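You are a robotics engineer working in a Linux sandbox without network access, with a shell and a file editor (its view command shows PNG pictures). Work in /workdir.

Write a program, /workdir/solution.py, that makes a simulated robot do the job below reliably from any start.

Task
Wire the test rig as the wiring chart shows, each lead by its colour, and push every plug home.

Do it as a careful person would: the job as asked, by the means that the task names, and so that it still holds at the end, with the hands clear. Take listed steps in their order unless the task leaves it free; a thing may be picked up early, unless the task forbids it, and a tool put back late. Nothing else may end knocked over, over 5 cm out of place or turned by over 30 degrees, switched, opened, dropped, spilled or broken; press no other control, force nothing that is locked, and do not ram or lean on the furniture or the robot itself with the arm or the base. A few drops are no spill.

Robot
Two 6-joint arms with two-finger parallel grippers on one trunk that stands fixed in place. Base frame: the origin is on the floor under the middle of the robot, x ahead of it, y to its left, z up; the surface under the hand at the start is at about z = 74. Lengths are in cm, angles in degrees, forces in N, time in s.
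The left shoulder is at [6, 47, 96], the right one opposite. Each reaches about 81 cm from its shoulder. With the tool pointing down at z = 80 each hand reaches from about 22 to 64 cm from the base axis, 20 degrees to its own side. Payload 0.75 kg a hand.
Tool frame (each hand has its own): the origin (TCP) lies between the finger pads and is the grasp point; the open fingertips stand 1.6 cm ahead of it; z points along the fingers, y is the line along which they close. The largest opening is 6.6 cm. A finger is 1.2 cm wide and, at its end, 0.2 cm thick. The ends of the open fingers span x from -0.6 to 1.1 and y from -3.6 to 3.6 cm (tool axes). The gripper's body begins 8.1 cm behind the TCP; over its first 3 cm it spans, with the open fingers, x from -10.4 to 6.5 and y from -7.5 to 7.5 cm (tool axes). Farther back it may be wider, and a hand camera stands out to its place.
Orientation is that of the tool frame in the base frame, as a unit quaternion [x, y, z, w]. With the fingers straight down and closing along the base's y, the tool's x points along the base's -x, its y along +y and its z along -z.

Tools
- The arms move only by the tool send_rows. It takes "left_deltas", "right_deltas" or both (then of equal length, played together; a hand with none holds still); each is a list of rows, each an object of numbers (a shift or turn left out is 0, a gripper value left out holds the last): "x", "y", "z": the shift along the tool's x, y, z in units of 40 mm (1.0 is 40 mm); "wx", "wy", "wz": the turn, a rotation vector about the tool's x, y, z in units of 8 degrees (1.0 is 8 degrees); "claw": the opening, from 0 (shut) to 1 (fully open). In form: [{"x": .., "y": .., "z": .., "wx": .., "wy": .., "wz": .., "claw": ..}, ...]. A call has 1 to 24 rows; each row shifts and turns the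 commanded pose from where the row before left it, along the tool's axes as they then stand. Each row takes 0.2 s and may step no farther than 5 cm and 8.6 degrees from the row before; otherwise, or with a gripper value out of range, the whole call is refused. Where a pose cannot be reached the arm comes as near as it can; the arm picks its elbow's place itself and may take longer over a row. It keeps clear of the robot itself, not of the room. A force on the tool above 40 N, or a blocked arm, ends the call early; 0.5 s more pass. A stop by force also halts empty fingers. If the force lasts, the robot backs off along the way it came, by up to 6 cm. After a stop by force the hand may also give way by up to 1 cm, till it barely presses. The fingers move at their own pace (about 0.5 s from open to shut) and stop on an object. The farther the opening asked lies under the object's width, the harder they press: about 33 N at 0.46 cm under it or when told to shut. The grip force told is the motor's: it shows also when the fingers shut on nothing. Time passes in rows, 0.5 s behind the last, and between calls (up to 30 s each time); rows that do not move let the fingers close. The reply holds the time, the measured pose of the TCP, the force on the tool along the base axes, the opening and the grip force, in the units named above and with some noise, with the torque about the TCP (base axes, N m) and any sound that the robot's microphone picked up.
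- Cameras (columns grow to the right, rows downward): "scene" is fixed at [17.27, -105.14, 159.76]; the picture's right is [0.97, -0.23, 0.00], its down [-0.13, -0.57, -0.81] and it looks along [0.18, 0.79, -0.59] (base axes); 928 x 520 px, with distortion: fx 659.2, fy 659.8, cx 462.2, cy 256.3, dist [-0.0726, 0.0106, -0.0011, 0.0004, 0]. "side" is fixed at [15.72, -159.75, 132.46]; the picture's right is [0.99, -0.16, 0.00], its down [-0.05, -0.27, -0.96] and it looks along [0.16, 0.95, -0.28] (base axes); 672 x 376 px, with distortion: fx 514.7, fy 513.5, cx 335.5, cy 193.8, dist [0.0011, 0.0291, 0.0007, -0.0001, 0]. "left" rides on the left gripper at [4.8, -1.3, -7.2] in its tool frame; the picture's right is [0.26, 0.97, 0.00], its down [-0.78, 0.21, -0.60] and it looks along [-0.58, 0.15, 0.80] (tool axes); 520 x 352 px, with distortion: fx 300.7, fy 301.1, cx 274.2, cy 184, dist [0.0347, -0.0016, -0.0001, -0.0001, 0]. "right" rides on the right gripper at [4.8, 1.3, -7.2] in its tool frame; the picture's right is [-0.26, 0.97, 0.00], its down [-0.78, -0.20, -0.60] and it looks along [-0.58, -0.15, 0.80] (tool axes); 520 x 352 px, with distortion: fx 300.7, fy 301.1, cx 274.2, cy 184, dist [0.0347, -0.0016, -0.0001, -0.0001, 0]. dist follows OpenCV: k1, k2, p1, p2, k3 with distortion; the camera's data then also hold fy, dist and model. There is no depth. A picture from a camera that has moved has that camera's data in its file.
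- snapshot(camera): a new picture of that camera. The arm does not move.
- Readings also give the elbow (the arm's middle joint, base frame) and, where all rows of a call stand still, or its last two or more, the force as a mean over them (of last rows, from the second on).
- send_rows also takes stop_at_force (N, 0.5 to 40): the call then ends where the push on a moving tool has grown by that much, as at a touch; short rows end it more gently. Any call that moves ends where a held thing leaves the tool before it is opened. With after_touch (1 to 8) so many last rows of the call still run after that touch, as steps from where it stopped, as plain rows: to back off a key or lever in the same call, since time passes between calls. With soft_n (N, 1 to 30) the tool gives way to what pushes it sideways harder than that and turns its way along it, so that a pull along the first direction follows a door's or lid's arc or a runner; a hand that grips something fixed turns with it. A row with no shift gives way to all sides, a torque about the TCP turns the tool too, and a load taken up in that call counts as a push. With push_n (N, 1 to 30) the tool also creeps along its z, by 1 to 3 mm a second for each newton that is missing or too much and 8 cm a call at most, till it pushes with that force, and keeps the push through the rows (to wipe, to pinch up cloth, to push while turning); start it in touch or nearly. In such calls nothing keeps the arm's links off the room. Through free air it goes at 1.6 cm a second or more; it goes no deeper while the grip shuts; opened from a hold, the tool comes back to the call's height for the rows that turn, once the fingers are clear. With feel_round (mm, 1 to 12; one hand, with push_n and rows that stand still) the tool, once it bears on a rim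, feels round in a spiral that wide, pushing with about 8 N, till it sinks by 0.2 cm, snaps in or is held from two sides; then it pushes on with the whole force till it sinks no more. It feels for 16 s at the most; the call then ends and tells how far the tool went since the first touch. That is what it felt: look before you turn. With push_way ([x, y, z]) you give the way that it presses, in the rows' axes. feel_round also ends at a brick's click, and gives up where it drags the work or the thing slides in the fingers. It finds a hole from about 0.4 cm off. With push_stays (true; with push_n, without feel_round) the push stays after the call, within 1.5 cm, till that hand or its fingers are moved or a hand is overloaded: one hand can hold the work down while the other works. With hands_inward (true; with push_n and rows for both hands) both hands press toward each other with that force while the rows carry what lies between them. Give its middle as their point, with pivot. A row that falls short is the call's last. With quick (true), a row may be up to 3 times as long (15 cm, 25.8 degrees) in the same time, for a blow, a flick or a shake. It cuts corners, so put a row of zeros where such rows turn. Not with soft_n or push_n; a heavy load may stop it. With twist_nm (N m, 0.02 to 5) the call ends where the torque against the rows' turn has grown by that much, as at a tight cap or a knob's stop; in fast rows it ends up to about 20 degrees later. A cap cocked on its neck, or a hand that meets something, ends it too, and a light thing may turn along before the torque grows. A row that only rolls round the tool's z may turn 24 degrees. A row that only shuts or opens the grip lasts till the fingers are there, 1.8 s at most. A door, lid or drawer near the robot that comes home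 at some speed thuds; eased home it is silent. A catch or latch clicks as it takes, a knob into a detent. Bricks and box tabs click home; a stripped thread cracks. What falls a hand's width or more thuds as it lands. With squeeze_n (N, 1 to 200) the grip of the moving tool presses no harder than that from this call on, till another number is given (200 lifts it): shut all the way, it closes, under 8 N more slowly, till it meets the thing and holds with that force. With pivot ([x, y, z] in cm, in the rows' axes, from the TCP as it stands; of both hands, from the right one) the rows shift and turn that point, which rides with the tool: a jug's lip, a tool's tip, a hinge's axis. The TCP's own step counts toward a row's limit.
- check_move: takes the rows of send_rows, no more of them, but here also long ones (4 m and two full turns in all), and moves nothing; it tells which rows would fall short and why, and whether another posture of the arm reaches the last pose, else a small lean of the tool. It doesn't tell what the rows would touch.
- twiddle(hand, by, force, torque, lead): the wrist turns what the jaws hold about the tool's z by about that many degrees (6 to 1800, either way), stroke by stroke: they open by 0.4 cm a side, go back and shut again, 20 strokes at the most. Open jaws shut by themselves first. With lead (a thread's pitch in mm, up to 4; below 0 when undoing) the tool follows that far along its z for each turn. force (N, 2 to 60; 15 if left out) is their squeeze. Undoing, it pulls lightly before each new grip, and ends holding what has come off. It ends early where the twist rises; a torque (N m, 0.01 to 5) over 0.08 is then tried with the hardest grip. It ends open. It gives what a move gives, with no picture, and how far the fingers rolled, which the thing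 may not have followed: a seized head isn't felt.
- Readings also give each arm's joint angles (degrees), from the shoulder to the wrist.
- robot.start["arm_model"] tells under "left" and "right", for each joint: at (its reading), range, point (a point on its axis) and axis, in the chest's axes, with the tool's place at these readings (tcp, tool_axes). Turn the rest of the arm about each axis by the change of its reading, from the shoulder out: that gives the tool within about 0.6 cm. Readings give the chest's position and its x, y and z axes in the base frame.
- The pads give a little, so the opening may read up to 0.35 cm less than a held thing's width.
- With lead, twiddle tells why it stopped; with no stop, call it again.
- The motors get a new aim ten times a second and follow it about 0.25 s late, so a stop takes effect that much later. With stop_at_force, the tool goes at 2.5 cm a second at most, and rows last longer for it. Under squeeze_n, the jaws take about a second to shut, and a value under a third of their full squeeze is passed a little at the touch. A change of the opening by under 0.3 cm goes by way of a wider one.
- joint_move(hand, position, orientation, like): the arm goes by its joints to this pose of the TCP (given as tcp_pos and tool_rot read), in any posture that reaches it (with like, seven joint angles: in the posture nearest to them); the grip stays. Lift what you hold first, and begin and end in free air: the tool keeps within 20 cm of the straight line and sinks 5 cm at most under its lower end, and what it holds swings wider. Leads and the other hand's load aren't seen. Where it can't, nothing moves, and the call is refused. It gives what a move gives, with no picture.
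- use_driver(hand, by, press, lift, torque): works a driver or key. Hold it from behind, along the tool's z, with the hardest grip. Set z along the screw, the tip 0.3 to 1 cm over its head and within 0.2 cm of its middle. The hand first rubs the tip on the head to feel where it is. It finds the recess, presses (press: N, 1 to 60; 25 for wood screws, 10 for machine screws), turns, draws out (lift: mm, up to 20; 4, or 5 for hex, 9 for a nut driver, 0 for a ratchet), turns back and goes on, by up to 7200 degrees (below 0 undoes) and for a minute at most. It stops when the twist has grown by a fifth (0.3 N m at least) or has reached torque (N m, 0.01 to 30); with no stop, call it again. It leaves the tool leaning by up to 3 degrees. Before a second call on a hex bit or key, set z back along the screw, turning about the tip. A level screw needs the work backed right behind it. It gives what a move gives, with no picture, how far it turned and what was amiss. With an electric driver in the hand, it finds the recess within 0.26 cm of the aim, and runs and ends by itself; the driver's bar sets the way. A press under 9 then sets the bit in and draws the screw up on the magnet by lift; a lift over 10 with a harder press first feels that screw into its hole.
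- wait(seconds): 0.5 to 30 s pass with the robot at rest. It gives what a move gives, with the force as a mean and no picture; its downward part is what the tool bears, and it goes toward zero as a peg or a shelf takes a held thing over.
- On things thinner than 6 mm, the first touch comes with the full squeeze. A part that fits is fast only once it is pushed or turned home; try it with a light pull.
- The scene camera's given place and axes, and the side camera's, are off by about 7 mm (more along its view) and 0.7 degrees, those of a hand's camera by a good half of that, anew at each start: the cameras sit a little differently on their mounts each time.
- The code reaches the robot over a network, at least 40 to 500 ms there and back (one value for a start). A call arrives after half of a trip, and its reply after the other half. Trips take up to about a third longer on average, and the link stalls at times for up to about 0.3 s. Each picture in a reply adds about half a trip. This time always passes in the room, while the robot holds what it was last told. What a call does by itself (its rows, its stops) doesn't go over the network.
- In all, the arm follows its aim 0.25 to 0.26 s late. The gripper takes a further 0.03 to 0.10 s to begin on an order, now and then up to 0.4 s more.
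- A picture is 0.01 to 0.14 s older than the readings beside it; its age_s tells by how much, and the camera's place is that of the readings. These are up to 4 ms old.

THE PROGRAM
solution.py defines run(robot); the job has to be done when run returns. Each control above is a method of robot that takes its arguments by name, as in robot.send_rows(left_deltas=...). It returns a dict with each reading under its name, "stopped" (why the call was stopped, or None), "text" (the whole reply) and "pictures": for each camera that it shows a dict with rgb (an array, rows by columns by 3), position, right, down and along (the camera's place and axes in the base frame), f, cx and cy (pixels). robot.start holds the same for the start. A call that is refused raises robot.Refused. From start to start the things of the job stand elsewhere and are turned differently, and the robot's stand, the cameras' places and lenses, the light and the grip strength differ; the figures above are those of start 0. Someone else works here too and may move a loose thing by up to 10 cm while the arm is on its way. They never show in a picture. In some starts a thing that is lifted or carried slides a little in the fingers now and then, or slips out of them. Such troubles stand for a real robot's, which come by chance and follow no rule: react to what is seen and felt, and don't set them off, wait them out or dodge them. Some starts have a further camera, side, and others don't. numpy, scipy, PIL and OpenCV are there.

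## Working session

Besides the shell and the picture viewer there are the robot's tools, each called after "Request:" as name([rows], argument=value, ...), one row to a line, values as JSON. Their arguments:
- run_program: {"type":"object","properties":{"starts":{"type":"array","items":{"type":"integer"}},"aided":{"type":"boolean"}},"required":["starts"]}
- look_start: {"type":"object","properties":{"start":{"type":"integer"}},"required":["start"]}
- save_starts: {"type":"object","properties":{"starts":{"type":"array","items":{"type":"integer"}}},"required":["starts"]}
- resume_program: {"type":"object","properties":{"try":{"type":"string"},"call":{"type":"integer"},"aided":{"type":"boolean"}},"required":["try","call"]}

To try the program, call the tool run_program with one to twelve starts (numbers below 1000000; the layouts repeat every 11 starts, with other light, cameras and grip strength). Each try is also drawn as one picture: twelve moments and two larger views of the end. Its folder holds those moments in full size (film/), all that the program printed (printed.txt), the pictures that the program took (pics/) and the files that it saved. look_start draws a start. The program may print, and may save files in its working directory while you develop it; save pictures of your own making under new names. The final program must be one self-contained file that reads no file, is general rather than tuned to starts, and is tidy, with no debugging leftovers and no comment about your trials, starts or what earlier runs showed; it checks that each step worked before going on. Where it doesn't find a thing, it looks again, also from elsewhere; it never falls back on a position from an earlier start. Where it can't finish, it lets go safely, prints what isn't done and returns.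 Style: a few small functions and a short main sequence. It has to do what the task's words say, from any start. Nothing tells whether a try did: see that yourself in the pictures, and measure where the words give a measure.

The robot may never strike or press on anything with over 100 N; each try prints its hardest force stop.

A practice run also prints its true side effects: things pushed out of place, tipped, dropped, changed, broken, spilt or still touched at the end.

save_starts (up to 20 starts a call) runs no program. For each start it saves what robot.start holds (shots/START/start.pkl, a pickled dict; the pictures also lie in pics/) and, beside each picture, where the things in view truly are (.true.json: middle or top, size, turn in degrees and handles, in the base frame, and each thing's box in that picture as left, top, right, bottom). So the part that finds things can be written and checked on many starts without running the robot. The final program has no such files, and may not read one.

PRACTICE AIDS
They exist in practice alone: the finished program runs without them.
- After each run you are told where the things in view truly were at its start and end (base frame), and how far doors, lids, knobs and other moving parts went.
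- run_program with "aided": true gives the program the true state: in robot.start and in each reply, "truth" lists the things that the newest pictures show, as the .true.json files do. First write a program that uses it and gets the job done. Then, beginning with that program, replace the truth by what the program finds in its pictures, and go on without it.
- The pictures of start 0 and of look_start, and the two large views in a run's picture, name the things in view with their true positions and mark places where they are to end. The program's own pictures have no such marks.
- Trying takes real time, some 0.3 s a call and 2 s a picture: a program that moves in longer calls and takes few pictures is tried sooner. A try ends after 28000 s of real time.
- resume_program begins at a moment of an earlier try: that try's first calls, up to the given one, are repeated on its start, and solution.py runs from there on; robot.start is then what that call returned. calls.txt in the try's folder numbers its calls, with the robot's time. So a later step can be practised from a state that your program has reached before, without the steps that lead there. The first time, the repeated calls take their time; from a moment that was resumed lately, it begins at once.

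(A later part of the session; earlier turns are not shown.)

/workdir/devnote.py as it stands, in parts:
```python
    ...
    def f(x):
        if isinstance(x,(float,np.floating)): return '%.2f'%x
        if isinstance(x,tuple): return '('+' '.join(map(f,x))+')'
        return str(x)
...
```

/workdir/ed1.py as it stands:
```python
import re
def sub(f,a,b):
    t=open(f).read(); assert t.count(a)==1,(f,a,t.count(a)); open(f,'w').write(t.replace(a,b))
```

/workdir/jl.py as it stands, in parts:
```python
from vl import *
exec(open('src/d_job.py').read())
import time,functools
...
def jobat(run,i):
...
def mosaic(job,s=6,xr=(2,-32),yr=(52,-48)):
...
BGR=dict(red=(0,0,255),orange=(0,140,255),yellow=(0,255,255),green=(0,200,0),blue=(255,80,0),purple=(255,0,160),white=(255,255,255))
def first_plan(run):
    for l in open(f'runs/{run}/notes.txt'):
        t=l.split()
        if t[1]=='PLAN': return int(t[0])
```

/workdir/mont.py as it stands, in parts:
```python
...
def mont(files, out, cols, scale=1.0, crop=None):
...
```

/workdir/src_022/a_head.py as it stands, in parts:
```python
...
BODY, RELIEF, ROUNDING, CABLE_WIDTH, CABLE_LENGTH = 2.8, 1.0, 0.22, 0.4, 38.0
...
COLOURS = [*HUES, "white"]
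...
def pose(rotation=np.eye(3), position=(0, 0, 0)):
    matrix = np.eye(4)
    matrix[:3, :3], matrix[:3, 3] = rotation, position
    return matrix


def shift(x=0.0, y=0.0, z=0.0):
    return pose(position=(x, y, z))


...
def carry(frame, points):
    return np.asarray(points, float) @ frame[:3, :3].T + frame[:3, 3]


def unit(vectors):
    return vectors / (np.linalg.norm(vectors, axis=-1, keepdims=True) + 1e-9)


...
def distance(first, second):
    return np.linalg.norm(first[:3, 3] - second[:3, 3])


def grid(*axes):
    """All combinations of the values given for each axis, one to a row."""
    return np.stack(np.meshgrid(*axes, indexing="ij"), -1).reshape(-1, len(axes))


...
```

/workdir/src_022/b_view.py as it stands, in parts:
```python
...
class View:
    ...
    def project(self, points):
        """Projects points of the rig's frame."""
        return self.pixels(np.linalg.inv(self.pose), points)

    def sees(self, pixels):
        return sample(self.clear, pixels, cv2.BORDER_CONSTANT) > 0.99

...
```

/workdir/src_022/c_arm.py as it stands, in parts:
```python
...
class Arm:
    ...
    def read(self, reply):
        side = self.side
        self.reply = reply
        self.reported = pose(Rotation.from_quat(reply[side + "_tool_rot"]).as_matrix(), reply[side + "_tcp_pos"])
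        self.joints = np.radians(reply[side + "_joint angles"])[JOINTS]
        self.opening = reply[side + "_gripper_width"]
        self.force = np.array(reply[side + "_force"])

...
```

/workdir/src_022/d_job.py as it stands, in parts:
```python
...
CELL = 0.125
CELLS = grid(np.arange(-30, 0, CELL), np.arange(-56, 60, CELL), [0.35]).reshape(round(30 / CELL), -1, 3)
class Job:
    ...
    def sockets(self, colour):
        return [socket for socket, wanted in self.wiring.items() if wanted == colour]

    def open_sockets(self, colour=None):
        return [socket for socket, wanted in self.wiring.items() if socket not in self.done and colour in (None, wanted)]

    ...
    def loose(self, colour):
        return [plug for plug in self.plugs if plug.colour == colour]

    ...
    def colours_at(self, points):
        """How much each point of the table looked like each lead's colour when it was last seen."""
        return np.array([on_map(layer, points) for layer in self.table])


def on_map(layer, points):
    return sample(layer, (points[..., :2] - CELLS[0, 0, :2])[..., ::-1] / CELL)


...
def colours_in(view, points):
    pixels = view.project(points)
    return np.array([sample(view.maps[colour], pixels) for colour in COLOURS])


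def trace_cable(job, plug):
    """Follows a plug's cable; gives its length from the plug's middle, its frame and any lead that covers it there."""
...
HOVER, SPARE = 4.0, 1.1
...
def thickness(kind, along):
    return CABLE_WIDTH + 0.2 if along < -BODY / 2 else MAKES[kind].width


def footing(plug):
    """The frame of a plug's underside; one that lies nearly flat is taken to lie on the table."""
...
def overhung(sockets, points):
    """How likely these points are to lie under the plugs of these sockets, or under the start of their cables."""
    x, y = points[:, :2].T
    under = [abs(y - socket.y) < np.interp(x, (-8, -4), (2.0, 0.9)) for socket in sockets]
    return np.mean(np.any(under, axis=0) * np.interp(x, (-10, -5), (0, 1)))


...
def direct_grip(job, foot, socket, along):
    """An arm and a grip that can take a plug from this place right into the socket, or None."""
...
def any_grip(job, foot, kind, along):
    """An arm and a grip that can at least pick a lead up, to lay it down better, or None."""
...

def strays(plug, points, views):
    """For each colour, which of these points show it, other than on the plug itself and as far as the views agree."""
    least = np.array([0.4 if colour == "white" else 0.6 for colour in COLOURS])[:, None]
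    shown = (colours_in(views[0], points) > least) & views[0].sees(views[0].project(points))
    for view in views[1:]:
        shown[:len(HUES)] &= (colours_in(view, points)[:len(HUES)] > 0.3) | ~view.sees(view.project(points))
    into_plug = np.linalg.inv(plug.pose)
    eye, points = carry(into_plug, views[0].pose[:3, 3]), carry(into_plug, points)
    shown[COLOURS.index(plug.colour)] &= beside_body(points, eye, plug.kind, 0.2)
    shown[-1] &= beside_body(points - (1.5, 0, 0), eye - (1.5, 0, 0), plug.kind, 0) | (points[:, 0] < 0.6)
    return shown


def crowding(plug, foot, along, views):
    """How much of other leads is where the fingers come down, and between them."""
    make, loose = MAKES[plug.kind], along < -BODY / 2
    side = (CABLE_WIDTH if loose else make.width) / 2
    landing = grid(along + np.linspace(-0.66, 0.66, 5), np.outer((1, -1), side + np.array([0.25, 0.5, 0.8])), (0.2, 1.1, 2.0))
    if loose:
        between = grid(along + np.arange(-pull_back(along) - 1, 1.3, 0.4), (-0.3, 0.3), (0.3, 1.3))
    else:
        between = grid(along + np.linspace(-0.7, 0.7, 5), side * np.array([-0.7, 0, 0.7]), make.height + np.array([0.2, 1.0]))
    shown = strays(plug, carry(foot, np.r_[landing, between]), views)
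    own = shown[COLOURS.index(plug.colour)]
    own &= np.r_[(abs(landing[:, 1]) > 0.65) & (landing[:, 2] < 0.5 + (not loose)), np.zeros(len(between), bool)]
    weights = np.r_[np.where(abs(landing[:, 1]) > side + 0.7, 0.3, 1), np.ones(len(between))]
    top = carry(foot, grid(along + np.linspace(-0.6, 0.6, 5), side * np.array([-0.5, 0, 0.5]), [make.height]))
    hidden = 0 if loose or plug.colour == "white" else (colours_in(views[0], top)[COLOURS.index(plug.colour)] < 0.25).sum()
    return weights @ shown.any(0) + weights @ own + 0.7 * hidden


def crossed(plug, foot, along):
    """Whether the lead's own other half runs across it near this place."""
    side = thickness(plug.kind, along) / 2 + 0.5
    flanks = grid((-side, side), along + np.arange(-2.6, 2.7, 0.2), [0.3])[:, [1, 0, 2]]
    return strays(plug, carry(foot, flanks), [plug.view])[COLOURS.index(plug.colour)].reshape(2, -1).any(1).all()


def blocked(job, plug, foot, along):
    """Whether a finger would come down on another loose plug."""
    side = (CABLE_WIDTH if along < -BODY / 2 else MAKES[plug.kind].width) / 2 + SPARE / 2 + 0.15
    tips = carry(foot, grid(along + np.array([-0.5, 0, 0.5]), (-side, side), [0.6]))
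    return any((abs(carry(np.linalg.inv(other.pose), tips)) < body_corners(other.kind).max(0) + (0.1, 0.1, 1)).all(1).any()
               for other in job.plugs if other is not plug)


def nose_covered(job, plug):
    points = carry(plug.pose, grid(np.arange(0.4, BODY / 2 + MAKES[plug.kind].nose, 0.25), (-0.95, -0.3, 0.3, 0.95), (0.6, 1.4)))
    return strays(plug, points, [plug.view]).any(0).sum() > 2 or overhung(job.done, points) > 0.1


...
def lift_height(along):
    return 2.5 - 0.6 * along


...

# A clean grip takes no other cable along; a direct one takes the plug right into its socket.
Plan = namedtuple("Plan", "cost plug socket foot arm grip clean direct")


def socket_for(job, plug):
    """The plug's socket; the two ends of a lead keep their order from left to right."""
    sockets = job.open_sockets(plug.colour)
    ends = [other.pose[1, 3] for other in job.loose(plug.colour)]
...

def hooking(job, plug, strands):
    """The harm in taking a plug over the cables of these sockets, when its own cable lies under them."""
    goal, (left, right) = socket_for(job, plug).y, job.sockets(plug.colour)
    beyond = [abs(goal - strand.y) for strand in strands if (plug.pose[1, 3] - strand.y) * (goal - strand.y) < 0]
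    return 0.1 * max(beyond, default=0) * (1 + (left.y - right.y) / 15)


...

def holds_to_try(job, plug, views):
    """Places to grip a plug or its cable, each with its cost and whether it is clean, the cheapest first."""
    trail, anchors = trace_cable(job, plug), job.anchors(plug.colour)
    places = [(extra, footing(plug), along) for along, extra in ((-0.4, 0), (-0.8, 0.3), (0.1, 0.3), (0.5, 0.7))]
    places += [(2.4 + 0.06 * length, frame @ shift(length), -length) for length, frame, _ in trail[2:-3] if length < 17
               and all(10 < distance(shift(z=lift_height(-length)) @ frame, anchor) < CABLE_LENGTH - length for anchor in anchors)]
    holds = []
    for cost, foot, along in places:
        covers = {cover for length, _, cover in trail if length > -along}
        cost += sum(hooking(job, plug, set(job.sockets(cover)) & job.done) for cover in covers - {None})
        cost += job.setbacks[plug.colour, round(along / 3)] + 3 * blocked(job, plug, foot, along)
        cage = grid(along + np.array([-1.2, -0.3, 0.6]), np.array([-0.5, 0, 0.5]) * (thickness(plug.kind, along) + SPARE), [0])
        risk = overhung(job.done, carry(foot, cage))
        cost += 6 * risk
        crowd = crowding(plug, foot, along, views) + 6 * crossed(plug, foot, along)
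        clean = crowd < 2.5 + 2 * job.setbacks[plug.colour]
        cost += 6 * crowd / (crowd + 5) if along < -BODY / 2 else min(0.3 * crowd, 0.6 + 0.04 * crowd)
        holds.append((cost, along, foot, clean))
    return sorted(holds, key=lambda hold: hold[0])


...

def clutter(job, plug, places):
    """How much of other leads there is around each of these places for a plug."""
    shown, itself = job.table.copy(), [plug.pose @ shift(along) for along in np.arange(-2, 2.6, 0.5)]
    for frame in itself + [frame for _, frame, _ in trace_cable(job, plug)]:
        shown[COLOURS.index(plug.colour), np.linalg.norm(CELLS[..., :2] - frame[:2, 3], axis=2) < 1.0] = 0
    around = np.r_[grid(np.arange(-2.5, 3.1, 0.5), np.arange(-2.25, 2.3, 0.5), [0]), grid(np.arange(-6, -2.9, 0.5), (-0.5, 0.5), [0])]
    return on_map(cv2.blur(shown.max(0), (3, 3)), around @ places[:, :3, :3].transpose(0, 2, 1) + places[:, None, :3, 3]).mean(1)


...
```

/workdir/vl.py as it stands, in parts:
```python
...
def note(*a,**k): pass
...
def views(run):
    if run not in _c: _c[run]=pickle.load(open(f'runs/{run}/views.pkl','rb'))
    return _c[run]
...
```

```bash
cd /workdir && cat od.py t13.py t14.py t17.py sq.py sg.py; ls runs 2>/dev/null | tail -30; df -h . | tail -1
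```

```text
"""python od.py RUNPREFIX starts... : one line a start: sequence of actions"""
import sys,re,os,glob
for run in sorted(glob.glob(f'runs/{sys.argv[1]}_start*'),key=lambda r:int(r.split('start')[1])):
    s=run.split('start')[1]
    if sys.argv[2:] and s not in sys.argv[2:]: continue
    out=[];t=0
    for l in open(run+'/notes.txt'):
        w=l.split()
        if len(w)<2: continue
        if w[1]=='PLAN': t=w[-2]
        if w[1]=='DO':
            m=re.search(r'along=(?:np.float64\()?([-\d.]+)\)?, tilt=(\d+)',l) or re.search(r'\(([-\d.]+) (\d+)',l); al=float(m.group(1))
            col=re.search(r'(red|orange|yellow|green|blue|purple|white) \[\s*([-\d.]+)\s+([-\d.]+)',l)
            out.append(f' {w[0]}:{col.group(1)[:2]}({float(col.group(2)):.0f},{float(col.group(3)):.0f})'+(f'c{-al:.0f}' if al<-1.4 else ''))
        elif w[1] in('IN','MISS','lay','ROLL','MISHAP','POP','GONE','PRESS'):
            out.append({'IN':'+','MISS':'m','lay':'L','ROLL':'R','MISHAP':'!','POP':' POP','GONE':' GONE','PRESS':' PRESS'}[w[1]])
    print(s,f'[{t}s]',''.join(out)[:int(os.environ.get('W',620))])
from jl import *
import sys
ims=[]
for a in sys.argv[1:]:
    run,i=a.split(':'); run=run if '_' in run else '020_start'+run; job=jobat(run,int(i)); plan=best_plan(job)
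    if not plan: print(a,'none'); continue
    p=plan.plug
    txt=f'{a} {p.colour[:2]} {plan.grip.along:.1f} {"clean" if plan.clean else ""} {"direct" if plan.direct else ""} {"back" if nose_covered(job,p) else ""} {plan.cost:.1f}'
    ims.append(draw(p.view,[p],[carry(plan.foot,[(plan.grip.along,y,0.3) for y in (-1,1)])],txt))
mont(ims,'v/a.png',3,.9)
from jl import *
import sys
for a in sys.argv[1:]:
    run,i=a.split(':'); run=run if '_' in run else '020_start'+run; job=jobat(run,int(i)); plan=best_plan(job)
    p=plan.plug if plan else job.plugs[0]
    print(a,p.colour,'trail',len(trace_cable(job,p)),plan and plan.grip,' '.join('%.1f:%.1f%s'%(al,c,'' if cl else '*') for c,al,f,cl in sorted(holds_to_try(job,p,[p.view]),key=lambda h:-h[1])))
from jl import *
import glob,re
rows=[];ims=[]
for run in sorted(glob.glob('runs/022_start*')+glob.glob('runs/020_start*')):
    run=run[5:]
    if not os.path.exists(f'runs/{run}/views.pkl'): continue
    V=views(run); L=[l for l in open(f'runs/{run}/notes.txt')]
    for k,l in enumerate(L):
        w=l.split()
        if w[1:2]==['depth'] and int(w[0]) in V and k+1<len(L) and ' white ' in L[k+1] and ' DO ' in L[k+1]:
            i=int(w[0]); d=V[i]; m=re.search(r'white \[\s*(\S+)\s+(\S+)\s+(\S+?)\s*\]',L[k+1]); xy=np.array([float(m[1]),float(m[2])])
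            c,kind,p,q,j=min([x for x in d['plugs'] if x[0]=='white'],key=lambda x:np.linalg.norm(x[2][:2,3]-xy))
            g=[x.split()[2] for x in L[k:k+6] if x.split()[1:2]==['grip']]
            rows.append((run,i,p,q,j,float(w[2]),float(m[3]),g[0] if g else '-'))
pickle.dump(rows,open('white.pkl','wb'))
print(len(rows),' '.join(f'{r[0][9:]}:{r[1]} q{r[3]:.2f} d{r[5]:.2f} z{r[6]:.1f} g{r[7]};' for r in rows if r[5]<0.7 or r[6]>0.9))
for run,i,p,q,j,*_ in sorted(rows,key=lambda r:r[5])[:12]:
    v=gv(run,i); t=Tint(v,'white','usb'); fit=t.fit(np.linalg.solve(v.pose,p),spread((4,4,6),(0.25,0.25,0.06)),7)
    im=cv2.resize(v.picture['rgb'][...,::-1],None,fx=3,fy=3,interpolation=cv2.INTER_CUBIC)
    for f,col in ((np.linalg.solve(v.pose,p),(0,0,255)),(fit.pose,(0,200,0))):
        for x,y in (v.pixels(f,plug_outline(f,'usb').points)+.5)*3: cv2.circle(im,(int(x),int(y)),2,col,-1)
    x,y=((v.project(p[:3,3])+.5)*3).astype(int); im=im[max(y-170,0):y+170,max(x-170,0):x+170][::-1,::-1].copy(); cv2.putText(im,f'{run[9:]}:{i} {likelihood(t,fit):.2f}',(4,22),0,.8,(0,0,0),2); ims.append(im)
mont(ims,'v/a.png',6,.75)
import glob
"""python sq.py cols scale RUN:i,j,... : the last look before each of these calls, upright, with the planned grip if a DO is there"""
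from jl import *
import sys,re
cols=int(sys.argv[1]); sc=float(sys.argv[2]); ims=[]
for a in sys.argv[3:]:
    run,ii=a.split(':'); run=run if '_' in run else sorted(glob.glob(f'runs/*_start{run}'))[-1][5:]; V=views(run)
    dos={int(l.split()[0]):l for l in open(f'runs/{run}/notes.txt') if l.split()[1:2]==['DO']}
    for i in map(int,ii.split(',')):
        k=max(k for k in V if k<=i and V[k]['kind']=='look'); v=gv(run,k); lines=[]; txt=run.split('start')[1]
        if i in dos:
            m=re.search(r'DO \w+ \((\S+) (\d+) (\w+)\) (\w+) (\w+) (\S+) (\w+) \[\s*(\S+)\s+(\S+)\s+(\S+?)\s*\] (\S+)',dos[i]); al=float(m[1]); xy=np.array([float(m[8]),float(m[9])])
            txt+=f' {m[7][:2]} {al:.1f} {m[4][0]}{m[5][0]} {m[6]}'; foot=shift(*xy)@turn('z',float(m[11]))
            if al<-1.4:
                job=jobat(run,i); p=min(job.loose(m[7]),key=lambda p:np.linalg.norm(p.pose[:2,3]-xy))
                foot=min(trace_cable(job,p),key=lambda t:abs(t[0]+al))[1]@shift(-al)
            lines=[carry(foot,[(al,y,0.3) for y in (-1,1)])]
        ims.append(draw(v,[],lines,txt))
mont(ims,'v/a.png',cols,sc)
"""python sg.py cols scale RUN:i,... : raw last snapshot at or before each call, upright"""
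import sys,glob
from rl import *
ims=[]
for a in sys.argv[3:]:
    run,ii=a.split(':'); run=run if '_' in run else sorted(glob.glob(f'runs/*_start{run}'))[-1][5:]; log=rload(run,False)
    for i in map(int,ii.split(',')):
        while log[i][0]!='snapshot': i-=1
        im=cv2.imread(list(log[i][2]['pictures'].values())[0]['file'])[::-1,::-1].copy()
        cv2.putText(im,f'{run.split("start")[1]}:{i}',(4,22),0,0.8,(0,255,255),2); ims.append(im)
mont(ims,'v/a.png',int(sys.argv[1]),float(sys.argv[2]))
018_start0
018_start1
018_start2
018_start3
019_start0
019_start1
019_start3
020_start0
020_start1
020_start10
020_start2
020_start3
020_start4
020_start5
020_start6
020_start7
020_start8
020_start9
021_start7
022_start22
022_start23
022_start24
022_start25
022_start26
022_start27
022_start28
022_start29
022_start30
022_start31
022_start32
/dev/vda        252G  4.0G   78G   5% /
```

```bash
cd /workdir && W=1100 python od.py 022; cat t9.py t11.py; ls runs/022_*/views.pkl
```

```text
22 [884s]  49:re(-7,35)+ 73:re(-8,39)L 88:re(-11,39)+ 115:ye(-5,-21)+ 143:ye(-3,-17)mmmmmmmmL 229:ye(-10,-27)+ 254:or(-8,16)+ 279:or(-9,11)+ 305:wh(-9,-7)+ 333:wh(-10,-12)m+ 364:pu(-6,-1)c15L 380:pu(-14,-3)+ 412:bl(-19,24)m+ 445:bl(-15,17)+ 472:gr(-7,-43)+ 521:gr(-7,-36)c7L 566:gr(-8,-26)LR 587:pu(-14,3)+ 610:gr(-9,-25)c8L 631:gr(-10,-22)c3! 644:gr(-10,-23)c11L 659:gr(-14,-17)+ PRESS PRESS
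23 [690s]  49:re(-10,34)+ 73:re(-10,39)+ 99:ye(-10,-27)+ 124:ye(-13,-22)+ 148:or(-5,18)+ 170:or(-6,11)+ 195:wh(-8,-9)+ 223:wh(-11,-14)+ 251:pu(-9,3)L 269:pu(-6,-20)+ 293:pu(-11,4)+ 319:bl(-13,15)L 334:bl(-21,8)+ 358:bl(-14,19)L 372:bl(-16,20)+ 398:gr(-8,-44)+ 427:gr(-8,-36)LR 440:gr(-12,-40)c13L! 454:gr(-13,-37)c10L 467:gr(-14,-32)c4L 482:gr(-10,-31)+ PRESS
24 [1581s]  49:or(-12,17)+ 74:or(-11,12)L 89:or(-15,20)+ 114:wh(-5,-7)L 130:wh(-8,-8)+ 157:wh(-5,-12)L 173:wh(-11,-11)! 188:wh(-11,-11)! 202:pu(-3,-1)+ 227:pu(-3,6)L 250:pu(-7,5)+ 277:wh(-19,-17)! 291:gr(-13,-33)+ 317:gr(-14,-40)+ 341:ye(-7,-25)+ 368:ye(-9,-20)+ 393:wh(-18,-15)mmmmmmmmL 478:bl(-2,32)+ 500:bl(-3,26)c11L GONE POP 531:or(-5,28)+ 552:bl(-7,25)c4L 574:bl(-9,24)+ 599:re(-9,34)c14L POP GONE 634:bl(-7,24)L 650:bl(-10,28)LR 665:bl(-11,32)LR 679:bl(-10,32)LR 693:bl(-10,31)LR 709:bl(-10,32)LR 723:bl(-11,21)LR 738:bl(-5,34)LR 772:bl(-7,34)c5! 786:re(-13,38)L 801:re(-14,41)+ 824:re(-14,33)! 836:re(-14,33)! 864:wh(-5,-1)c3L 884:re(-14,33)c11L 903:re(-11,31)+ 924:bl(-2,18)c9L POP GONE 965:or(-4,27)+ 988:wh(-10,2)+
25 [697s]  49:re(-5,33)+ 74:re(-8,38)+ 96:or(-6,11)+ 118:or(-5,9)c8L 133:or(-7,16)+ 159:wh(-3,-8)+ 186:wh(-3,-13)+ 211:gr(-4,-32)+ 235:gr(-7,-37)+ 261:pu(-12,-3)m+ 293:pu(-10,2)c3L 308:pu(-13,6)+ 332:bl(-9,25)+ 356:bl(-8,20)+ 378:ye(-12,-18)c8L 393:ye(-15,-27)m+ 426:ye(-13,-16)+
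26 [894s]  49:re(-10,38)+ 73:re(-13,33)+ 97:or(-11,14)L 112:or(-13,21)+ 135:or(-15,9)+ 162:bl(-8,23)LR 182:bl(-10,25)LR 196:bl(-10,25)LR POP GONE 218:re(-8,14)+ 242:ye(-7,-22)+ 267:ye(-5,-20)+ 291:wh(-13,-10)+ 321:wh(-11,-14)+ 347:pu(-5,-9)+ 372:pu(-3,-3)+ 398:gr(-2,-44)+ 421:bl(-10,29)c13L 436:bl(-18,25)! 446:bl(-18,25)c14! 457:bl(-18,25)c17! 469:bl(-16,24)c12L 485:bl(-18,32)c7L 501:bl(-12,43)L 517:bl(-8,5)+ 543:gr(-4,-37)c7L 562:gr(-9,-25)LR 577:gr(-13,-30)LR 594:bl(-13,37)+ 619:gr(-18,-30)+
27 [1522s]  50:ye(-12,-24)+ 75:ye(-8,-18)+ 103:or(-11,9)L 120:or(-10,31)+ 142:or(-13,8)+ 167:wh(-8,-7)+ 196:wh(-11,-10)+ 221:gr(-9,-43)+ 242:pu(-4,-2)c7L 258:pu(-9,-5)+ 280:pu(-3,4)c10L 296:pu(-6,-7)+ 321:bl(-4,11)+ 345:re(-10,38)c13L 364:re(-16,38)L 385:re(-13,42)+ 410:re(-14,32)+ 431:bl(-4,17)c13L 446:bl(-7,19)+ 595:gr(-6,-36)c4! 607:gr(-6,-36)c5L 620:gr(-9,-37)c11L 635:gr(-12,-32)c8L 680:gr(-13,-22)c5! 695:gr(-13,-23)LR 707:gr(-13,-21)c3L POP GONE 740:gr(-6,-23)c8L 755:gr(-5,-22)LR 769:gr(-9,-21)+ 835:gr(-16,-20)c4L 851:gr(-12,-10)LR 865:gr(-14,-12)c4L 880:gr(-19,-5)LR 894:gr(-20,-6)+
28 [605s]  49:or(-13,16)m+ 81:or(-11,11)+ 105:ye(-14,-27)+ 130:ye(-13,-19)+ 159:wh(-8,-10)m+ 194:wh(-11,-15)+ 219:pu(-5,-3)L 233:pu(-8,-3)L 248:pu(-11,-4)L 263:pu(-2,3)+ 288:pu(-12,-7)+ 312:bl(-8,26)+ 336:bl(-7,20)+ 358:re(-11,38)c7L 373:re(-15,42)+ 396:re(-10,42)+ 418:gr(-3,-24)c3L 433:gr(-5,-24)+ 456:gr(-3,-31)+ PRESS
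29 [1370s]  49:re(-4,36)+ 73:re(-3,39)L 87:re(-6,41)+ 111:or(-12,16)+ 135:or(-4,10)L 150:or(-13,10)+ 176:wh(-12,-8)+ 204:wh(-9,-14)L 220:wh(-15,-13)+ 246:gr(-3,-37)+ 271:gr(-3,-40)! 283:gr(-3,-40)! 295:ye(-12,-19)+ 321:gr(-4,-37)c3! 337:ye(-13,0)+ 363:pu(-11,8)m+ 396:pu(-9,5)L POP GONE GONE 433:or(-8,12)L 447:or(-9,19)L 461:or(-12,25)+ 485:bl(-3,23)+ 516:bl(-4,29)L GONE POP PRESS 564:or(-5,32)+ 586:bl(-5,31)+ 610:pu(-12,-1)L 624:pu(-14,-1)L 639:pu(-17,-3)+ 664:pu(-17,16)L 679:pu(-11,9)L POP GONE PRESS 727:pu(-15,6)L 741:pu(-17,8)m+ 772:or(-12,26)+ POP GONE GONE 814:pu(-5,-10)c6! 830:pu(-6,-10)c8! 845:pu(-7,-10)! 859:pu(-7,-10)c4! 877:pu(-8,-10)LR 893:pu(-11,-6)+ 920:gr(-8,-36)c8L
30 [1594s]  50:ye(-4,-29)+ 76:ye(-6,-23)+ 101:or(-4,18)+ 123:or(-5,13)+ 149:wh(-6,-8)m+ 189:wh(-10,-13)! 204:wh(-10,-13)+ 229:pu(-6,5)m+ 261:pu(-4,-0)! 280:gr(-10,-42)+ 303:gr(-11,-35)LR 325:bl(-4,28)c14L POP GONE 360:or(-8,27)+ 390:bl(-13,26)+ 420:bl(-8,31)+ 449:re(-13,37)+ 480:re(-10,40)L 495:re(-18,37)+ 601:gr(-14,-38)c12L 614:gr(-13,-37)c8L 629:gr(-12,-23)+ GONE 849:re(-2,9)+ POP 970:pu(-5,-1)L POP GONE GONE 1004:wh(-5,-12)L 1019:wh(-7,-14)LR 1038:wh(-10,-15)LR 1052:wh(-12,-13)+ 1080:pu(-4,-8)! 1091:pu(-3,-7)c3! 1105:pu(-3,-7)c13L 1122:pu(-9,0)c5! 1135:pu(-10,-0)! 1148:pu(-9,0)c8L
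31 [653s]  49:re(-8,33)+ 73:re(-10,38)+ 97:or(-10,8)+ 121:or(-11,4)+ 146:wh(-13,-6)L 161:pu(-4,-3)L 175:wh(-16,-3)+ 203:wh(-11,-11)m+ 236:ye(-6,-28)+ 262:ye(-3,-23)m+ 300:pu(-7,-3)+ 322:pu(-2,3)c10L 338:pu(-7,-8)+ 363:bl(-8,26)+ 386:bl(-7,19)+ 410:gr(-15,-31)c9L 423:gr(-19,-30)c5L 438:gr(-21,-22)+ 463:gr(-12,-37)L 479:gr(-14,-22)+
32 [1430s]  50:ye(-15,-25)+ 76:ye(-15,-19)+ 102:re(-6,35)+ 126:re(-5,39)+ 149:or(-10,16)+ 172:or(-6,9)! 185:bl(-8,21)+ 209:bl(-3,16)+ 232:or(-6,9)L 248:or(-7,13)L 263:or(-11,14)c12! 274:or(-11,14)c12! 288:wh(-8,-9)L 302:wh(-11,-7)L 317:pu(-10,1)L 331:or(-11,13)c4L POP GONE GONE 363:re(-6,22)c6! 373:re(-6,23)c14L POP GONE 398:re(-7,21)L 413:re(-7,26)+ 442:wh(-14,-2)+ 474:wh(-5,-12)+ 496:or(-15,20)c7L 514:or(-14,30)+ 537:pu(-21,17)L 552:pu(-19,1)+ 577:pu(-13,15)L 593:pu(-12,-3)+ 619:bl(0,21)c3L 635:bl(-4,21)+ 659:bl(-6,12)! 673:bl(-4,13)+ 696:gr(-6,-33)c14L POP GONE PRESS 743:ye(-4,-29)+ 765:gr(-9,-30)c12L 780:gr(-15,-28)+ 805:gr(-6,-25)+ PRESS
from jl import *
import sys
ims=[]
for s in map(int,sys.argv[1:]):
    run=f'020_start{s}'; job=jobat(run,first_plan(run))
    im,px=mosaic(job,8,(2,-30),(50,-46))
    cv2.putText(im,str(s),(5,40),0,1,(0,0,0),2); ims.append(im)
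mont(ims,'v/a.png',2,1)
from jl import *
import sys
for s in range(11):
    run=f'020_start{s}'; job=jobat(run,first_plan(run))
    print(s,[a[:2]+'>'+b[:2] for a,b in permutations(COLOURS,2) if lies_over(job,a,b)],end=' ')
    t=time.time(); p=best_plan(job); print('   ',p.plug.colour,p.socket.y,{c[:2]:round(float(r),1) for c,r in regrets(job).items()})
runs/022_start22/views.pkl
runs/022_start23/views.pkl
runs/022_start24/views.pkl
runs/022_start25/views.pkl
runs/022_start26/views.pkl
runs/022_start27/views.pkl
runs/022_start28/views.pkl
runs/022_start29/views.pkl
runs/022_start30/views.pkl
runs/022_start31/views.pkl
runs/022_start32/views.pkl
```

```bash
cd /workdir && cat > t9.py <<'E'
from jl import *
import sys
ims=[]
for s in map(int,sys.argv[2:]):
    run=f'{sys.argv[1]}_start{s}'; job=jobat(run,first_plan(run)+1)
    im,px=mosaic(job,8,(2,-30),(56,-54))
    cv2.putText(im,f'{s}/{s%11}',(5,40),0,1,(0,0,0),2); ims.append(im)
mont(ims,'v/a.png',2,1)
E
python t9.py 022 22 23 24 25 26 27 28 29 30 31 32
```

```text
(no output)
```

View /workdir/v/a.png

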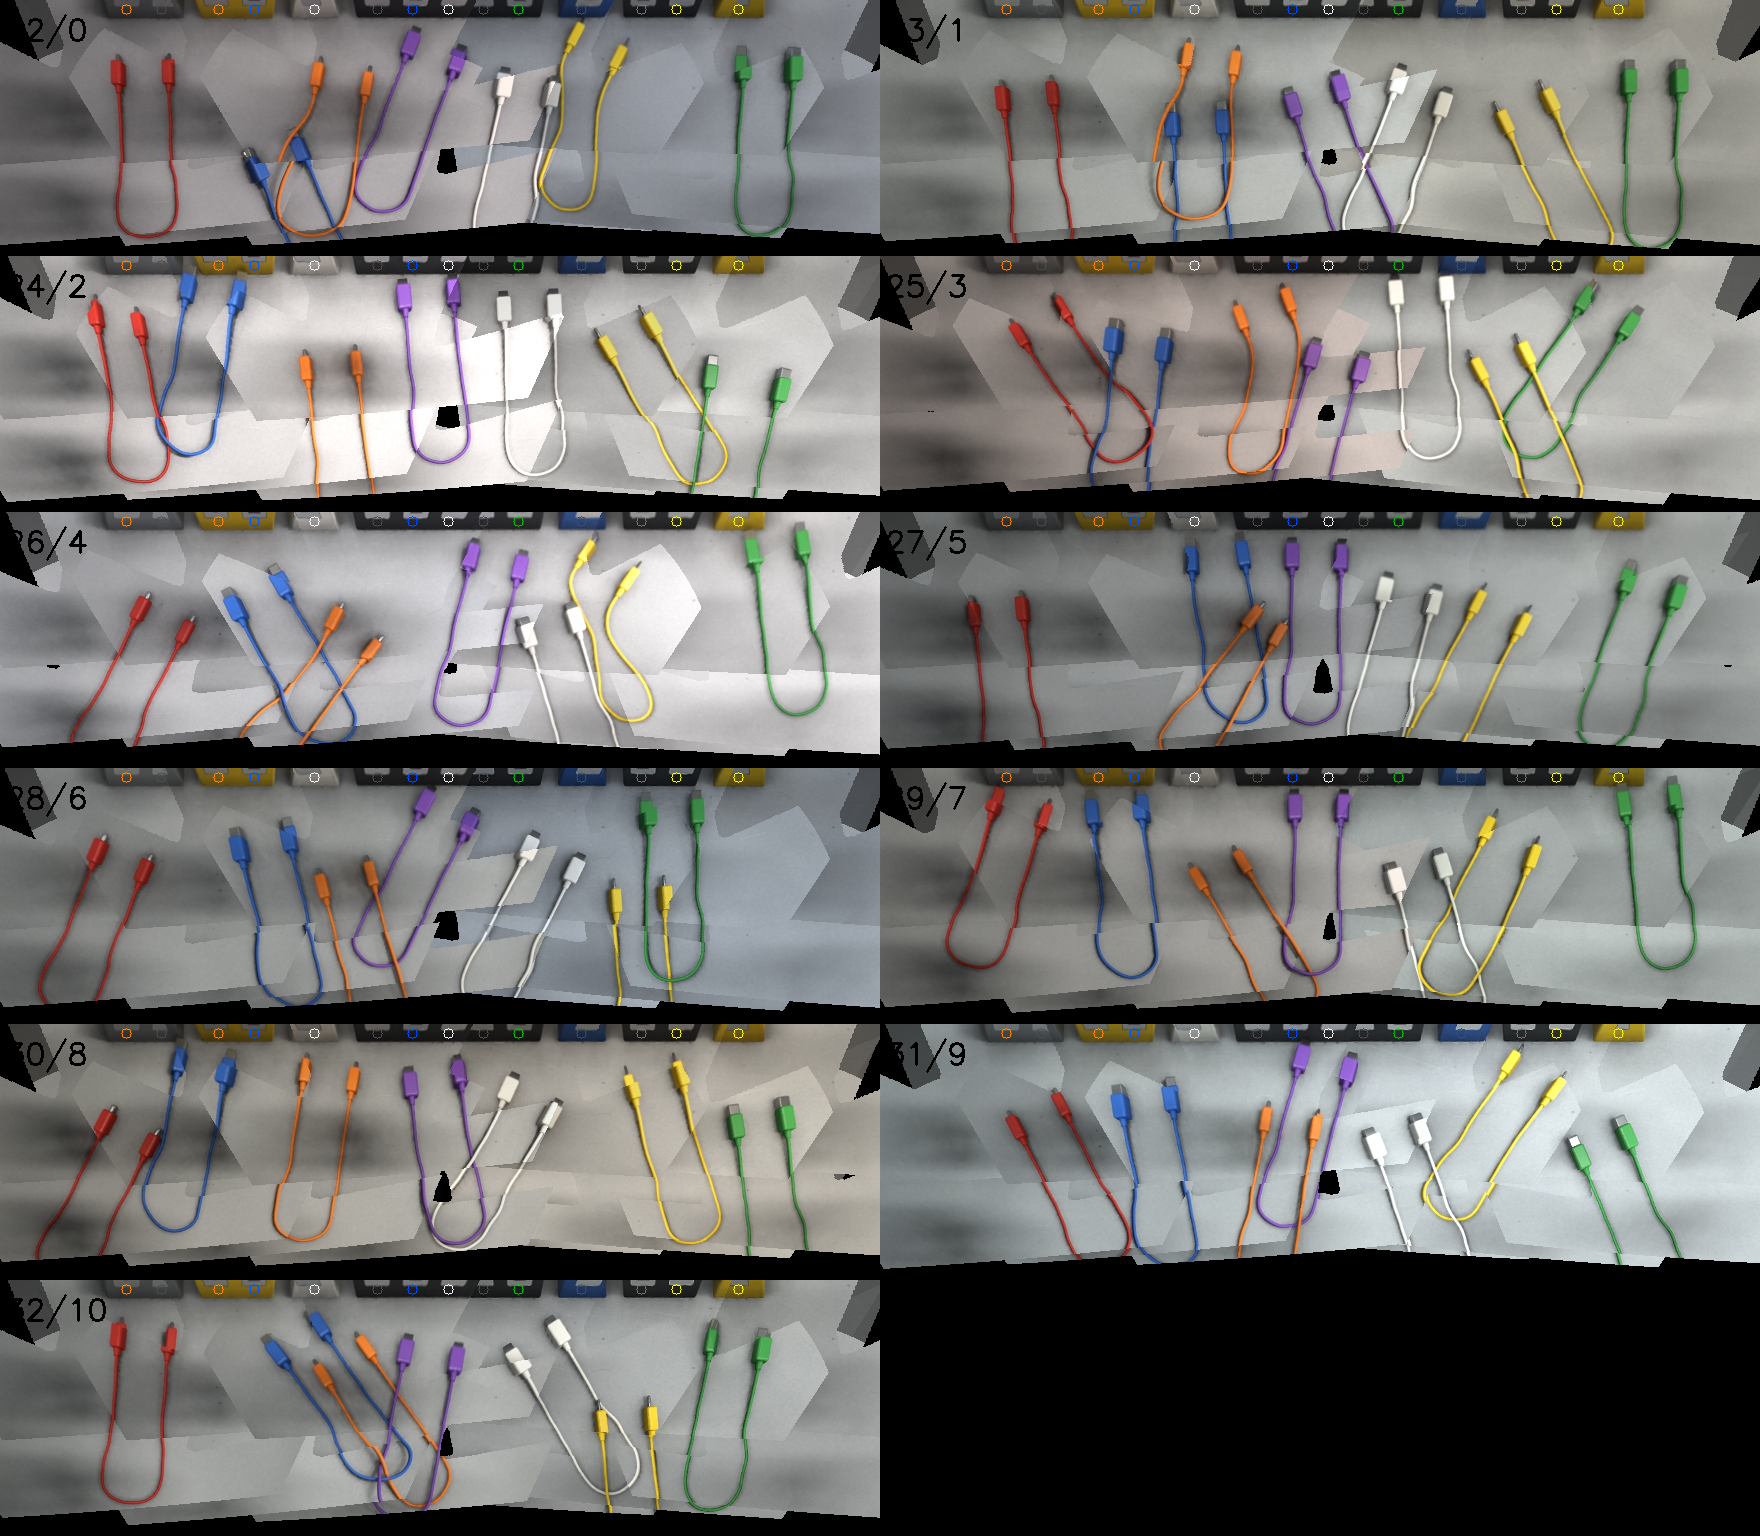

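```bash
cd /workdir && cat > e4.py <<'E'
from ed1 import sub
J='src/d_job.py'
t=open(J).read()
a=t.index('def hooking(job, plug, strands):'); b=t.index('def holds_to_try(job, plug, views):')
t=t[:a]+'''def hooking(job, plug, strands, y):
    """The harm in taking a plug from this y over the cables of these sockets, when its own cable lies under them."""
    goal, (left, right) = socket_for(job, plug).y, job.sockets(plug.colour)
    beyond = [abs(goal - strand.y) for strand in strands if (y - strand.y) * (goal - strand.y) < 0]
    return 0.1 * max(beyond, default=0) * (1 + (left.y - right.y) / 15)


def shadowing(spots, sockets):
    """The harm that plugs in these sockets do to a loose one that lies close before them (0 to 1)."""
    lanes = [np.interp(abs(spots[..., 1] - socket.y), (2.2, 4), (1, 0)) for socket in sockets]
    return np.interp(spots[..., 0], (-14, -7), (0, 1)) * np.max([0 * spots[..., 0], *lanes], axis=0)


'''+t[b:]
a=t.index('def holds_to_try(job, plug, views):'); b=t.index('def clutter(job, plug, places):')
t=t[:a]+'''def rate_hold(job, plug, views, foot, along):
    """The cost of gripping a lead at this place, and whether that would take no other cable along."""
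    cage = grid(along + np.array([-1.2, -0.3, 0.6]), np.array([-0.5, 0, 0.5]) * (thickness(plug.kind, along) + SPARE), [0])
    cost = job.setbacks[plug.colour, round(along / 3)] + 3 * blocked(job, plug, foot, along)
    cost += 6 * overhung(job.done, carry(foot, cage))
    crowds = crowding(job, plug, foot, along, views)
    crowd, fixed = crowds.sum(), sum(each for each, colour in zip(crowds, COLOURS) if job.anchors(colour))
    cost += 6 * crowd / (crowd + 5) if along < -BODY / 2 else min(0.3 * crowd, 0.6 + 0.04 * crowd) + np.interp(fixed, (3, 12), (0, 1))
    return cost, crowd < 2.5 + 2 * job.setbacks[plug.colour]


def holds_to_try(job, plug, views, by_cable):
    """Places to grip a plug or its cable, each with its cost and whether it is clean, the cheapest first."""
    trail, anchors = trace_cable(job, plug) if by_cable else [], job.anchors(plug.colour)
    places = [(extra, footing(plug), along) for along, extra in ((-0.4, 0), (-0.8, 0.3), (0.1, 0.3), (0.5, 0.7))]
    places += [(2.4 + 0.06 * length, frame @ shift(length), -length) for length, frame, _ in trail[2:-3] if length < 17
               and all(10 < distance(shift(z=lift_height(-length)) @ frame, anchor) < CABLE_LENGTH - length for anchor in anchors)]
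    holds = []
    for extra, foot, along in places:
        covers = {cover for length, _, cover in trail if length > -along} - {None}
        extra += sum(hooking(job, plug, set(job.sockets(cover)) & job.done, plug.pose[1, 3]) for cover in covers)
        cost, clean = rate_hold(job, plug, views, foot, along)
        holds.append((cost + extra, along, foot, clean))
    return sorted(holds, key=lambda hold: hold[0])


def plan_for(job, plug, views, goal=None):
    """The best way to get a plug to its socket, or out of the way to a goal on the table; None if there is none."""
    socket, best = socket_for(job, plug), None
    for cost, along, foot, clean in holds_to_try(job, plug, views, by_cable=goal is None):
        if best and cost > best.cost:
            break
        direct = direct_grip(job, foot, socket, along) if clean and along > -BODY / 2 and goal is None else None
        way = direct or (any_grip(job, foot, plug.kind, along) if clean or goal is None else None)
        cost += 0.8 * (not direct and along > -BODY / 2)
        if way and (not best or cost < best.cost):
            best = Plan(cost, plug, socket, foot, *way, clean, bool(direct), goal)
    return best


def final_loop(job, colour):
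    """How far each spot will lie inside a lead's loop once it is plugged in, roughly."""
    left, right = job.sockets(colour)
    middle, half = np.array([-BODY - RELIEF, (left.y + right.y) / 2]), (left.y - right.y) / 2
    bight = np.mean([carry(plug.pose, (-15, 0, 0))[:2] for plug in job.loose(colour)], axis=0)
    way = unit(unit(bight - middle) - (0.7, 0)) * 0.9 * np.sqrt(max(CABLE_LENGTH ** 2 / 4 - half ** 2, 1))
    angles = np.linspace(0, np.pi, 15)[:, None]
    loop = np.r_[[(10, left.y)], middle + np.cos(angles) * (0, half) + np.sin(angles) * way, [(10, right.y)]].astype(np.float32)
    return np.array([[cv2.pointPolygonTest(loop, spot, True) for spot in row] for row in SPOTS.tolist()])


def burial(job, colour, inside, plug):
    """For each spot, the harm that a lead will do to another's plug lying there, by covering or enclosing it."""
    strands = job.sockets(colour)
    covered = np.interp(abs(inside), (1.5, 5), (0.8, 0)) * np.interp(SPOTS[..., 0], (-10, -5), (1, 0))
    enclosed = np.interp(inside, (-2, 2), (0, 1)) * (0.2 + hooking(job, plug, strands, np.mean([each.y for each in strands])))
    return np.maximum(covered, 2.4 * shadowing(SPOTS, job.open_sockets(colour))) + enclosed


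def lies_over(job, upper, lower):
    """Whether one lead shows in a gap of another's cable."""
    over, under = (job.table[COLOURS.index(colour)] for colour in (upper, lower))
    thin = under - cv2.blur(under, (13, 13))
    radii, angles = grid((0.7, 1.0, 1.4), np.linspace(0, np.pi, 24)).T
    points, ways = CELLS[over > 0.6][:, None, :2], (radii * [np.cos(angles), np.sin(angles)]).T
    return ((on_map(thin, points + ways) > 0.45) & (on_map(thin, points - ways) > 0.45)).any(1).sum() > 5


def dragging(job, colour, later):
    """The harm that a lead does to a later one that lies on it, by dragging it along."""
    way = max(abs(socket_for(job, plug).y - plug.pose[1, 3]) for plug in job.loose(colour))
    return lies_over(job, later, colour) * (0.5 + 0.05 * way)


def spot_of(plug):
    return np.unravel_index(np.linalg.norm(SPOTS - plug.pose[:2, 3], axis=2).argmin(), SPOTS.shape[:2])


def moving_costs(job, plug):
    """For each spot, the cost of getting a plug out of the way by laying it there."""
    way, x, y = SPOTS - plug.pose[:2, 3], SPOTS[..., 0], SPOTS[..., 1]
    others = np.delete(job.table, COLOURS.index(plug.colour), 0).max(0)
    costs = 0.6 + 0.04 * np.linalg.norm(way, axis=2) + 0.03 * np.maximum(-way[..., 0], 0) + 0.4 * job.setbacks[plug.colour, "moved"]
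    costs += 0.5 * min((cost for cost, _, _, clean in holds_to_try(job, plug, [plug.view], by_cable=False) if clean), default=99)
    costs += 10 * on_map(cv2.GaussianBlur(others, (0, 0), 1.6 / CELL), SPOTS) + 2.4 * shadowing(SPOTS, job.done)
    costs += 2 * sum((y - socket.y) * (plug.pose[1, 3] - socket.y) < 0 for socket in job.done) + 99 * (x > -6)
    costs[spot_of(plug)] = 0
    return costs


class Forecast:
    """What each order of wiring the leads would cost, with the plugs that are in the way laid aside first."""

    def __init__(self, job):
        colours = sorted({plug.colour for plug in job.plugs})
        self.ends = {colour: sorted(job.loose(colour), key=lambda plug: -plug.pose[1, 3]) for colour in colours}
        self.moving = {colour: np.array([moving_costs(job, plug) for plug in ends]) for colour, ends in self.ends.items()}
        loops = {colour: final_loop(job, colour) for colour in colours}
        self.harm = {(first, later): np.array([burial(job, first, loops[first], plug) for plug in self.ends[later]])
                     for first, later in permutations(colours, 2)}
        drag = {pair: dragging(job, *pair) for pair in self.harm}
        costs = {(colour, frozenset(earlier)): self.arrange(colour, earlier)[0] + sum(drag[first, colour] for first in earlier)
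                 for colour in colours for count in range(len(colours)) for earlier in combinations(set(colours) - {colour}, count)}
        totals = sorted((sum(costs[colour, frozenset(order[:turn])] for turn, colour in enumerate(order)), order)
                        for order in permutations(colours) if order)
        self.regret = {order[0]: total - totals[0][0] for total, order in reversed(totals)}
        self.order = {order[0]: order for _, order in reversed(totals)}

    def arrange(self, colour, earlier):
        """The cost and the spots for a lead's plugs to wait at, side by side, while these leads are wired."""
        costs = self.moving[colour] + sum(self.harm[first, colour] for first in earlier)
        by_y = costs.min(1)
        total = by_y[0] if len(costs) == 1 else by_y[0][:, None] + by_y[1] + SPACING
        columns = np.unravel_index(total.argmin(), total.shape)
        return total.min(), [(each[:, column].argmin(), column) for each, column in zip(costs, columns)]

    def in_the_way(self, first):
        """The plugs to lay aside before this lead is wired, each with its goal; of a pair, the one that makes room."""
        order = self.order[first]
        for turn, colour in enumerate(order[1:], 1):
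            ends, spots = self.ends[colour], self.arrange(colour, order[:turn])[1]
            moves = [(plug, SPOTS[spot]) for plug, spot in zip(ends, spots) if spot != spot_of(plug)]
            if any(harm[spot_of(plug)] - harm[spot] > 0.9 for plug, spot, harm in zip(ends, spots, self.harm[first, colour])):
                yield moves[0 if sum(goal[1] - plug.pose[1, 3] for plug, goal in moves) > 0 else -1]


def best_plan(job):
    """The plug to go on with: a lead that is begun is finished first, and none is buried without need."""
    forecast, choices = Forecast(job), []
    for plug in job.plugs:
        socket, y = socket_for(job, plug), plug.pose[1, 3]
        rank = -2.0 if job.anchors(plug.colour) else forecast.regret[plug.colour]
        rank += sum(1.5 * ((y - twin.pose[1, 3]) * (socket.y - twin.pose[1, 3]) < 0) + 1.5 * shadowing(twin.pose[:2, 3], [socket])
                    for twin in job.loose(plug.colour) if twin is not plug)
        choices.append((rank + 0.01 * abs(socket.y - y) + job.setbacks[plug.colour], plug))
    best = (np.inf, None)
    for rank, plug in sorted(choices, key=lambda choice: choice[0]):
        plan = plan_for(job, plug, [plug.view]) if rank < best[0] else None
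        if plan and rank + 0.6 * plan.cost + 0.3 * (plan.arm in job.parked) < best[0]:
            best = rank + 0.6 * plan.cost + 0.3 * (plan.arm in job.parked), plan
    plan = best[1]
    note("regret", " ".join("%s%.1f" % (c[:2], r) for c, r in forecast.regret.items()), plan and " ".join(c[:2] for c in forecast.order[plan.plug.colour]))
    clearing = forecast.in_the_way(plan.plug.colour) if plan and plan.direct else []
    return next(filter(None, (plan_for(job, plug, [plug.view], goal) for plug, goal in clearing)), plan)


'''+t[b:]
open(J,'w').write(t)
sub(J,'''# A clean grip takes no other cable along; a direct one takes the plug right into its socket.
Plan = namedtuple("Plan", "cost plug socket foot arm grip clean direct")
''','''# A clean grip takes no other cable along; a direct one takes the plug right into its socket.
# A plan with a goal only lays the plug there, out of another lead's way.
Plan = namedtuple("Plan", "cost plug socket foot arm grip clean direct goal")
SPOTS = grid(np.arange(-21.0, 0), np.arange(-49.0, 56)).reshape(21, -1, 2)
# The cost of each pair of places, from right to left, for a lead's left and right plug.
SPACING = np.interp(SPOTS[0, :, 1, None] - SPOTS[0, :, 1], (0, 4, 5, 8, 20, 100), (3, 0.4, 0, 0, 1.5, 5))
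''')
# strays / crowding
sub(J,'''def strays(plug, points, views):''','''def strays(job, plug, points, views):''')
sub(J,'''    shown = (colours_in(views[0], points) > least) & views[0].sees(views[0].project(points))
''','''    shown = np.where(views[0].sees(views[0].project(points)), colours_in(views[0], points), job.colours_at(points)) > least
''')
sub(J,'''def crowding(plug, foot, along, views):
    """How much of other leads is where the fingers come down, and between them."""''','''def crowding(job, plug, foot, along, views):
    """For each lead, how much of it is in the way where the fingers come down, and between them."""''')
sub(J,'''    shown = strays(plug, carry(foot, np.r_[landing, between]), views)''','''    shown = strays(job, plug, carry(foot, np.r_[landing, between]), views)''')
sub(J,'''    return weights @ shown.any(0) + weights @ own + 0.7 * hidden
''','''    itself = weights @ own + 0.7 * hidden + 6 * crossed(job, plug, foot, along, views[0])
    return shown @ weights + itself * (np.array(COLOURS) == plug.colour)
''')
sub(J,'def crossed(plug, foot, along):','def crossed(job, plug, foot, along, view):')
sub(J,'strays(plug, carry(foot, flanks), [plug.view])','strays(job, plug, carry(foot, flanks), [view])')
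sub(J,'strays(plug, points, [plug.view]).any(0)','strays(job, plug, points, [plug.view]).any(0)')
E
python e4.py && cat > t18.py <<'E'
from jl import *
import sys
ims=[]
for s in map(int,sys.argv[2:]):
    run=f'{sys.argv[1]}_start{s}'; job=jobat(run,first_plan(run)+1)
    t=time.time(); f=Forecast(job); dt=time.time()-t
    first=min(f.regret,key=f.regret.get); order=f.order[first]
    im,px=mosaic(job,8,(2,-30),(56,-54)); txt=''
    for k,c in enumerate(order):
        cost,spots=f.arrange(c,order[:k]); txt+=f' {c[:2]}{cost:.1f}'
        for p,sp in zip(f.ends[c],spots):
            if sp!=spot_of(p): cv2.arrowedLine(im,px(p.pose[:2,3]),px(SPOTS[sp]),(0,0,0),4,tipLength=.2); cv2.arrowedLine(im,px(p.pose[:2,3]),px(SPOTS[sp]),BGR[c],2,tipLength=.2)
    cv2.putText(im,f'{s%11}'+txt,(5,250),0,.7,(0,255,255),2); ims.append(im)
    print(s%11,round(dt,1),{c[:2]:round(float(r),1) for c,r in f.regret.items()},[(p.colour,g) for p,g in f.in_the_way(first)])
mont(ims,'v/a.png',2,1)
E
python t18.py 022 22 23 24 25 26 27 28 29 30 31 32
```

```text
0 0.7 {'gr': 3.5, 're': 0.6, 'bl': 2.0, 'ye': 0.0, 'or': 0.0, 'wh': 1.9, 'pu': 2.0} [('green', array([-14., -37.]))]
1 0.7 {'re': 1.6, 'gr': 1.9, 'bl': 6.1, 'ye': 0.0, 'wh': 6.9, 'pu': 0.0, 'or': 0.0} [('green', array([ -9., -40.]))]
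2 0.8 {'re': 3.4, 'gr': 4.0, 'ye': 0.5, 'pu': 3.5, 'bl': 0.8, 'or': 0.3, 'wh': 0.0} [('orange', array([-12.,  52.]))]
3 0.7 {'gr': 3.0, 're': 1.9, 'ye': 0.0, 'wh': 1.6, 'or': 0.2, 'pu': 0.6, 'bl': 0.9} [('green', array([ -6., -45.]))]
4 0.7 {'gr': 5.6, 're': 0.4, 'bl': 0.0, 'or': 0.0, 'pu': 3.6, 'ye': 1.2, 'wh': 0.0} [('orange', array([-11.,  49.]))]
5 0.7 {'re': 3.9, 'gr': 2.2, 'ye': 0.0, 'wh': 9.2, 'pu': 1.0, 'bl': 7.1, 'or': 0.0} [('green', array([-14., -37.]))]
6 0.7 {'gr': 1.5, 're': 1.9, 'ye': 0.0, 'bl': 3.3, 'wh': 4.7, 'pu': 1.2, 'or': 0.0} [('green', array([-14., -39.]))]
7 0.5 {'gr': 1.5, 'wh': 1.5, 'bl': 1.9, 're': 1.4, 'or': 1.6, 'ye': 0.0, 'pu': 0.9} [('green', array([-14., -38.]))]
8 0.5 {'gr': 1.3, 're': 3.9, 'ye': 0.0, 'wh': 3.6, 'pu': 0.3, 'bl': 0.5, 'or': 0.0} [('green', array([-13., -37.]))]
9 0.5 {'gr': 1.8, 'ye': 0.9, 're': 0.6, 'bl': 2.9, 'wh': 4.1, 'pu': 1.6, 'or': 0.0} [('blue', array([-8., 25.])), ('red', array([-11.,  45.]))]
10 0.5 {'gr': 1.9, 'bl': 4.8, 'ye': 0.0, 'wh': 9.3, 'or': 5.6, 're': 1.7, 'pu': 0.0} [('green', array([-11., -48.]))]
```

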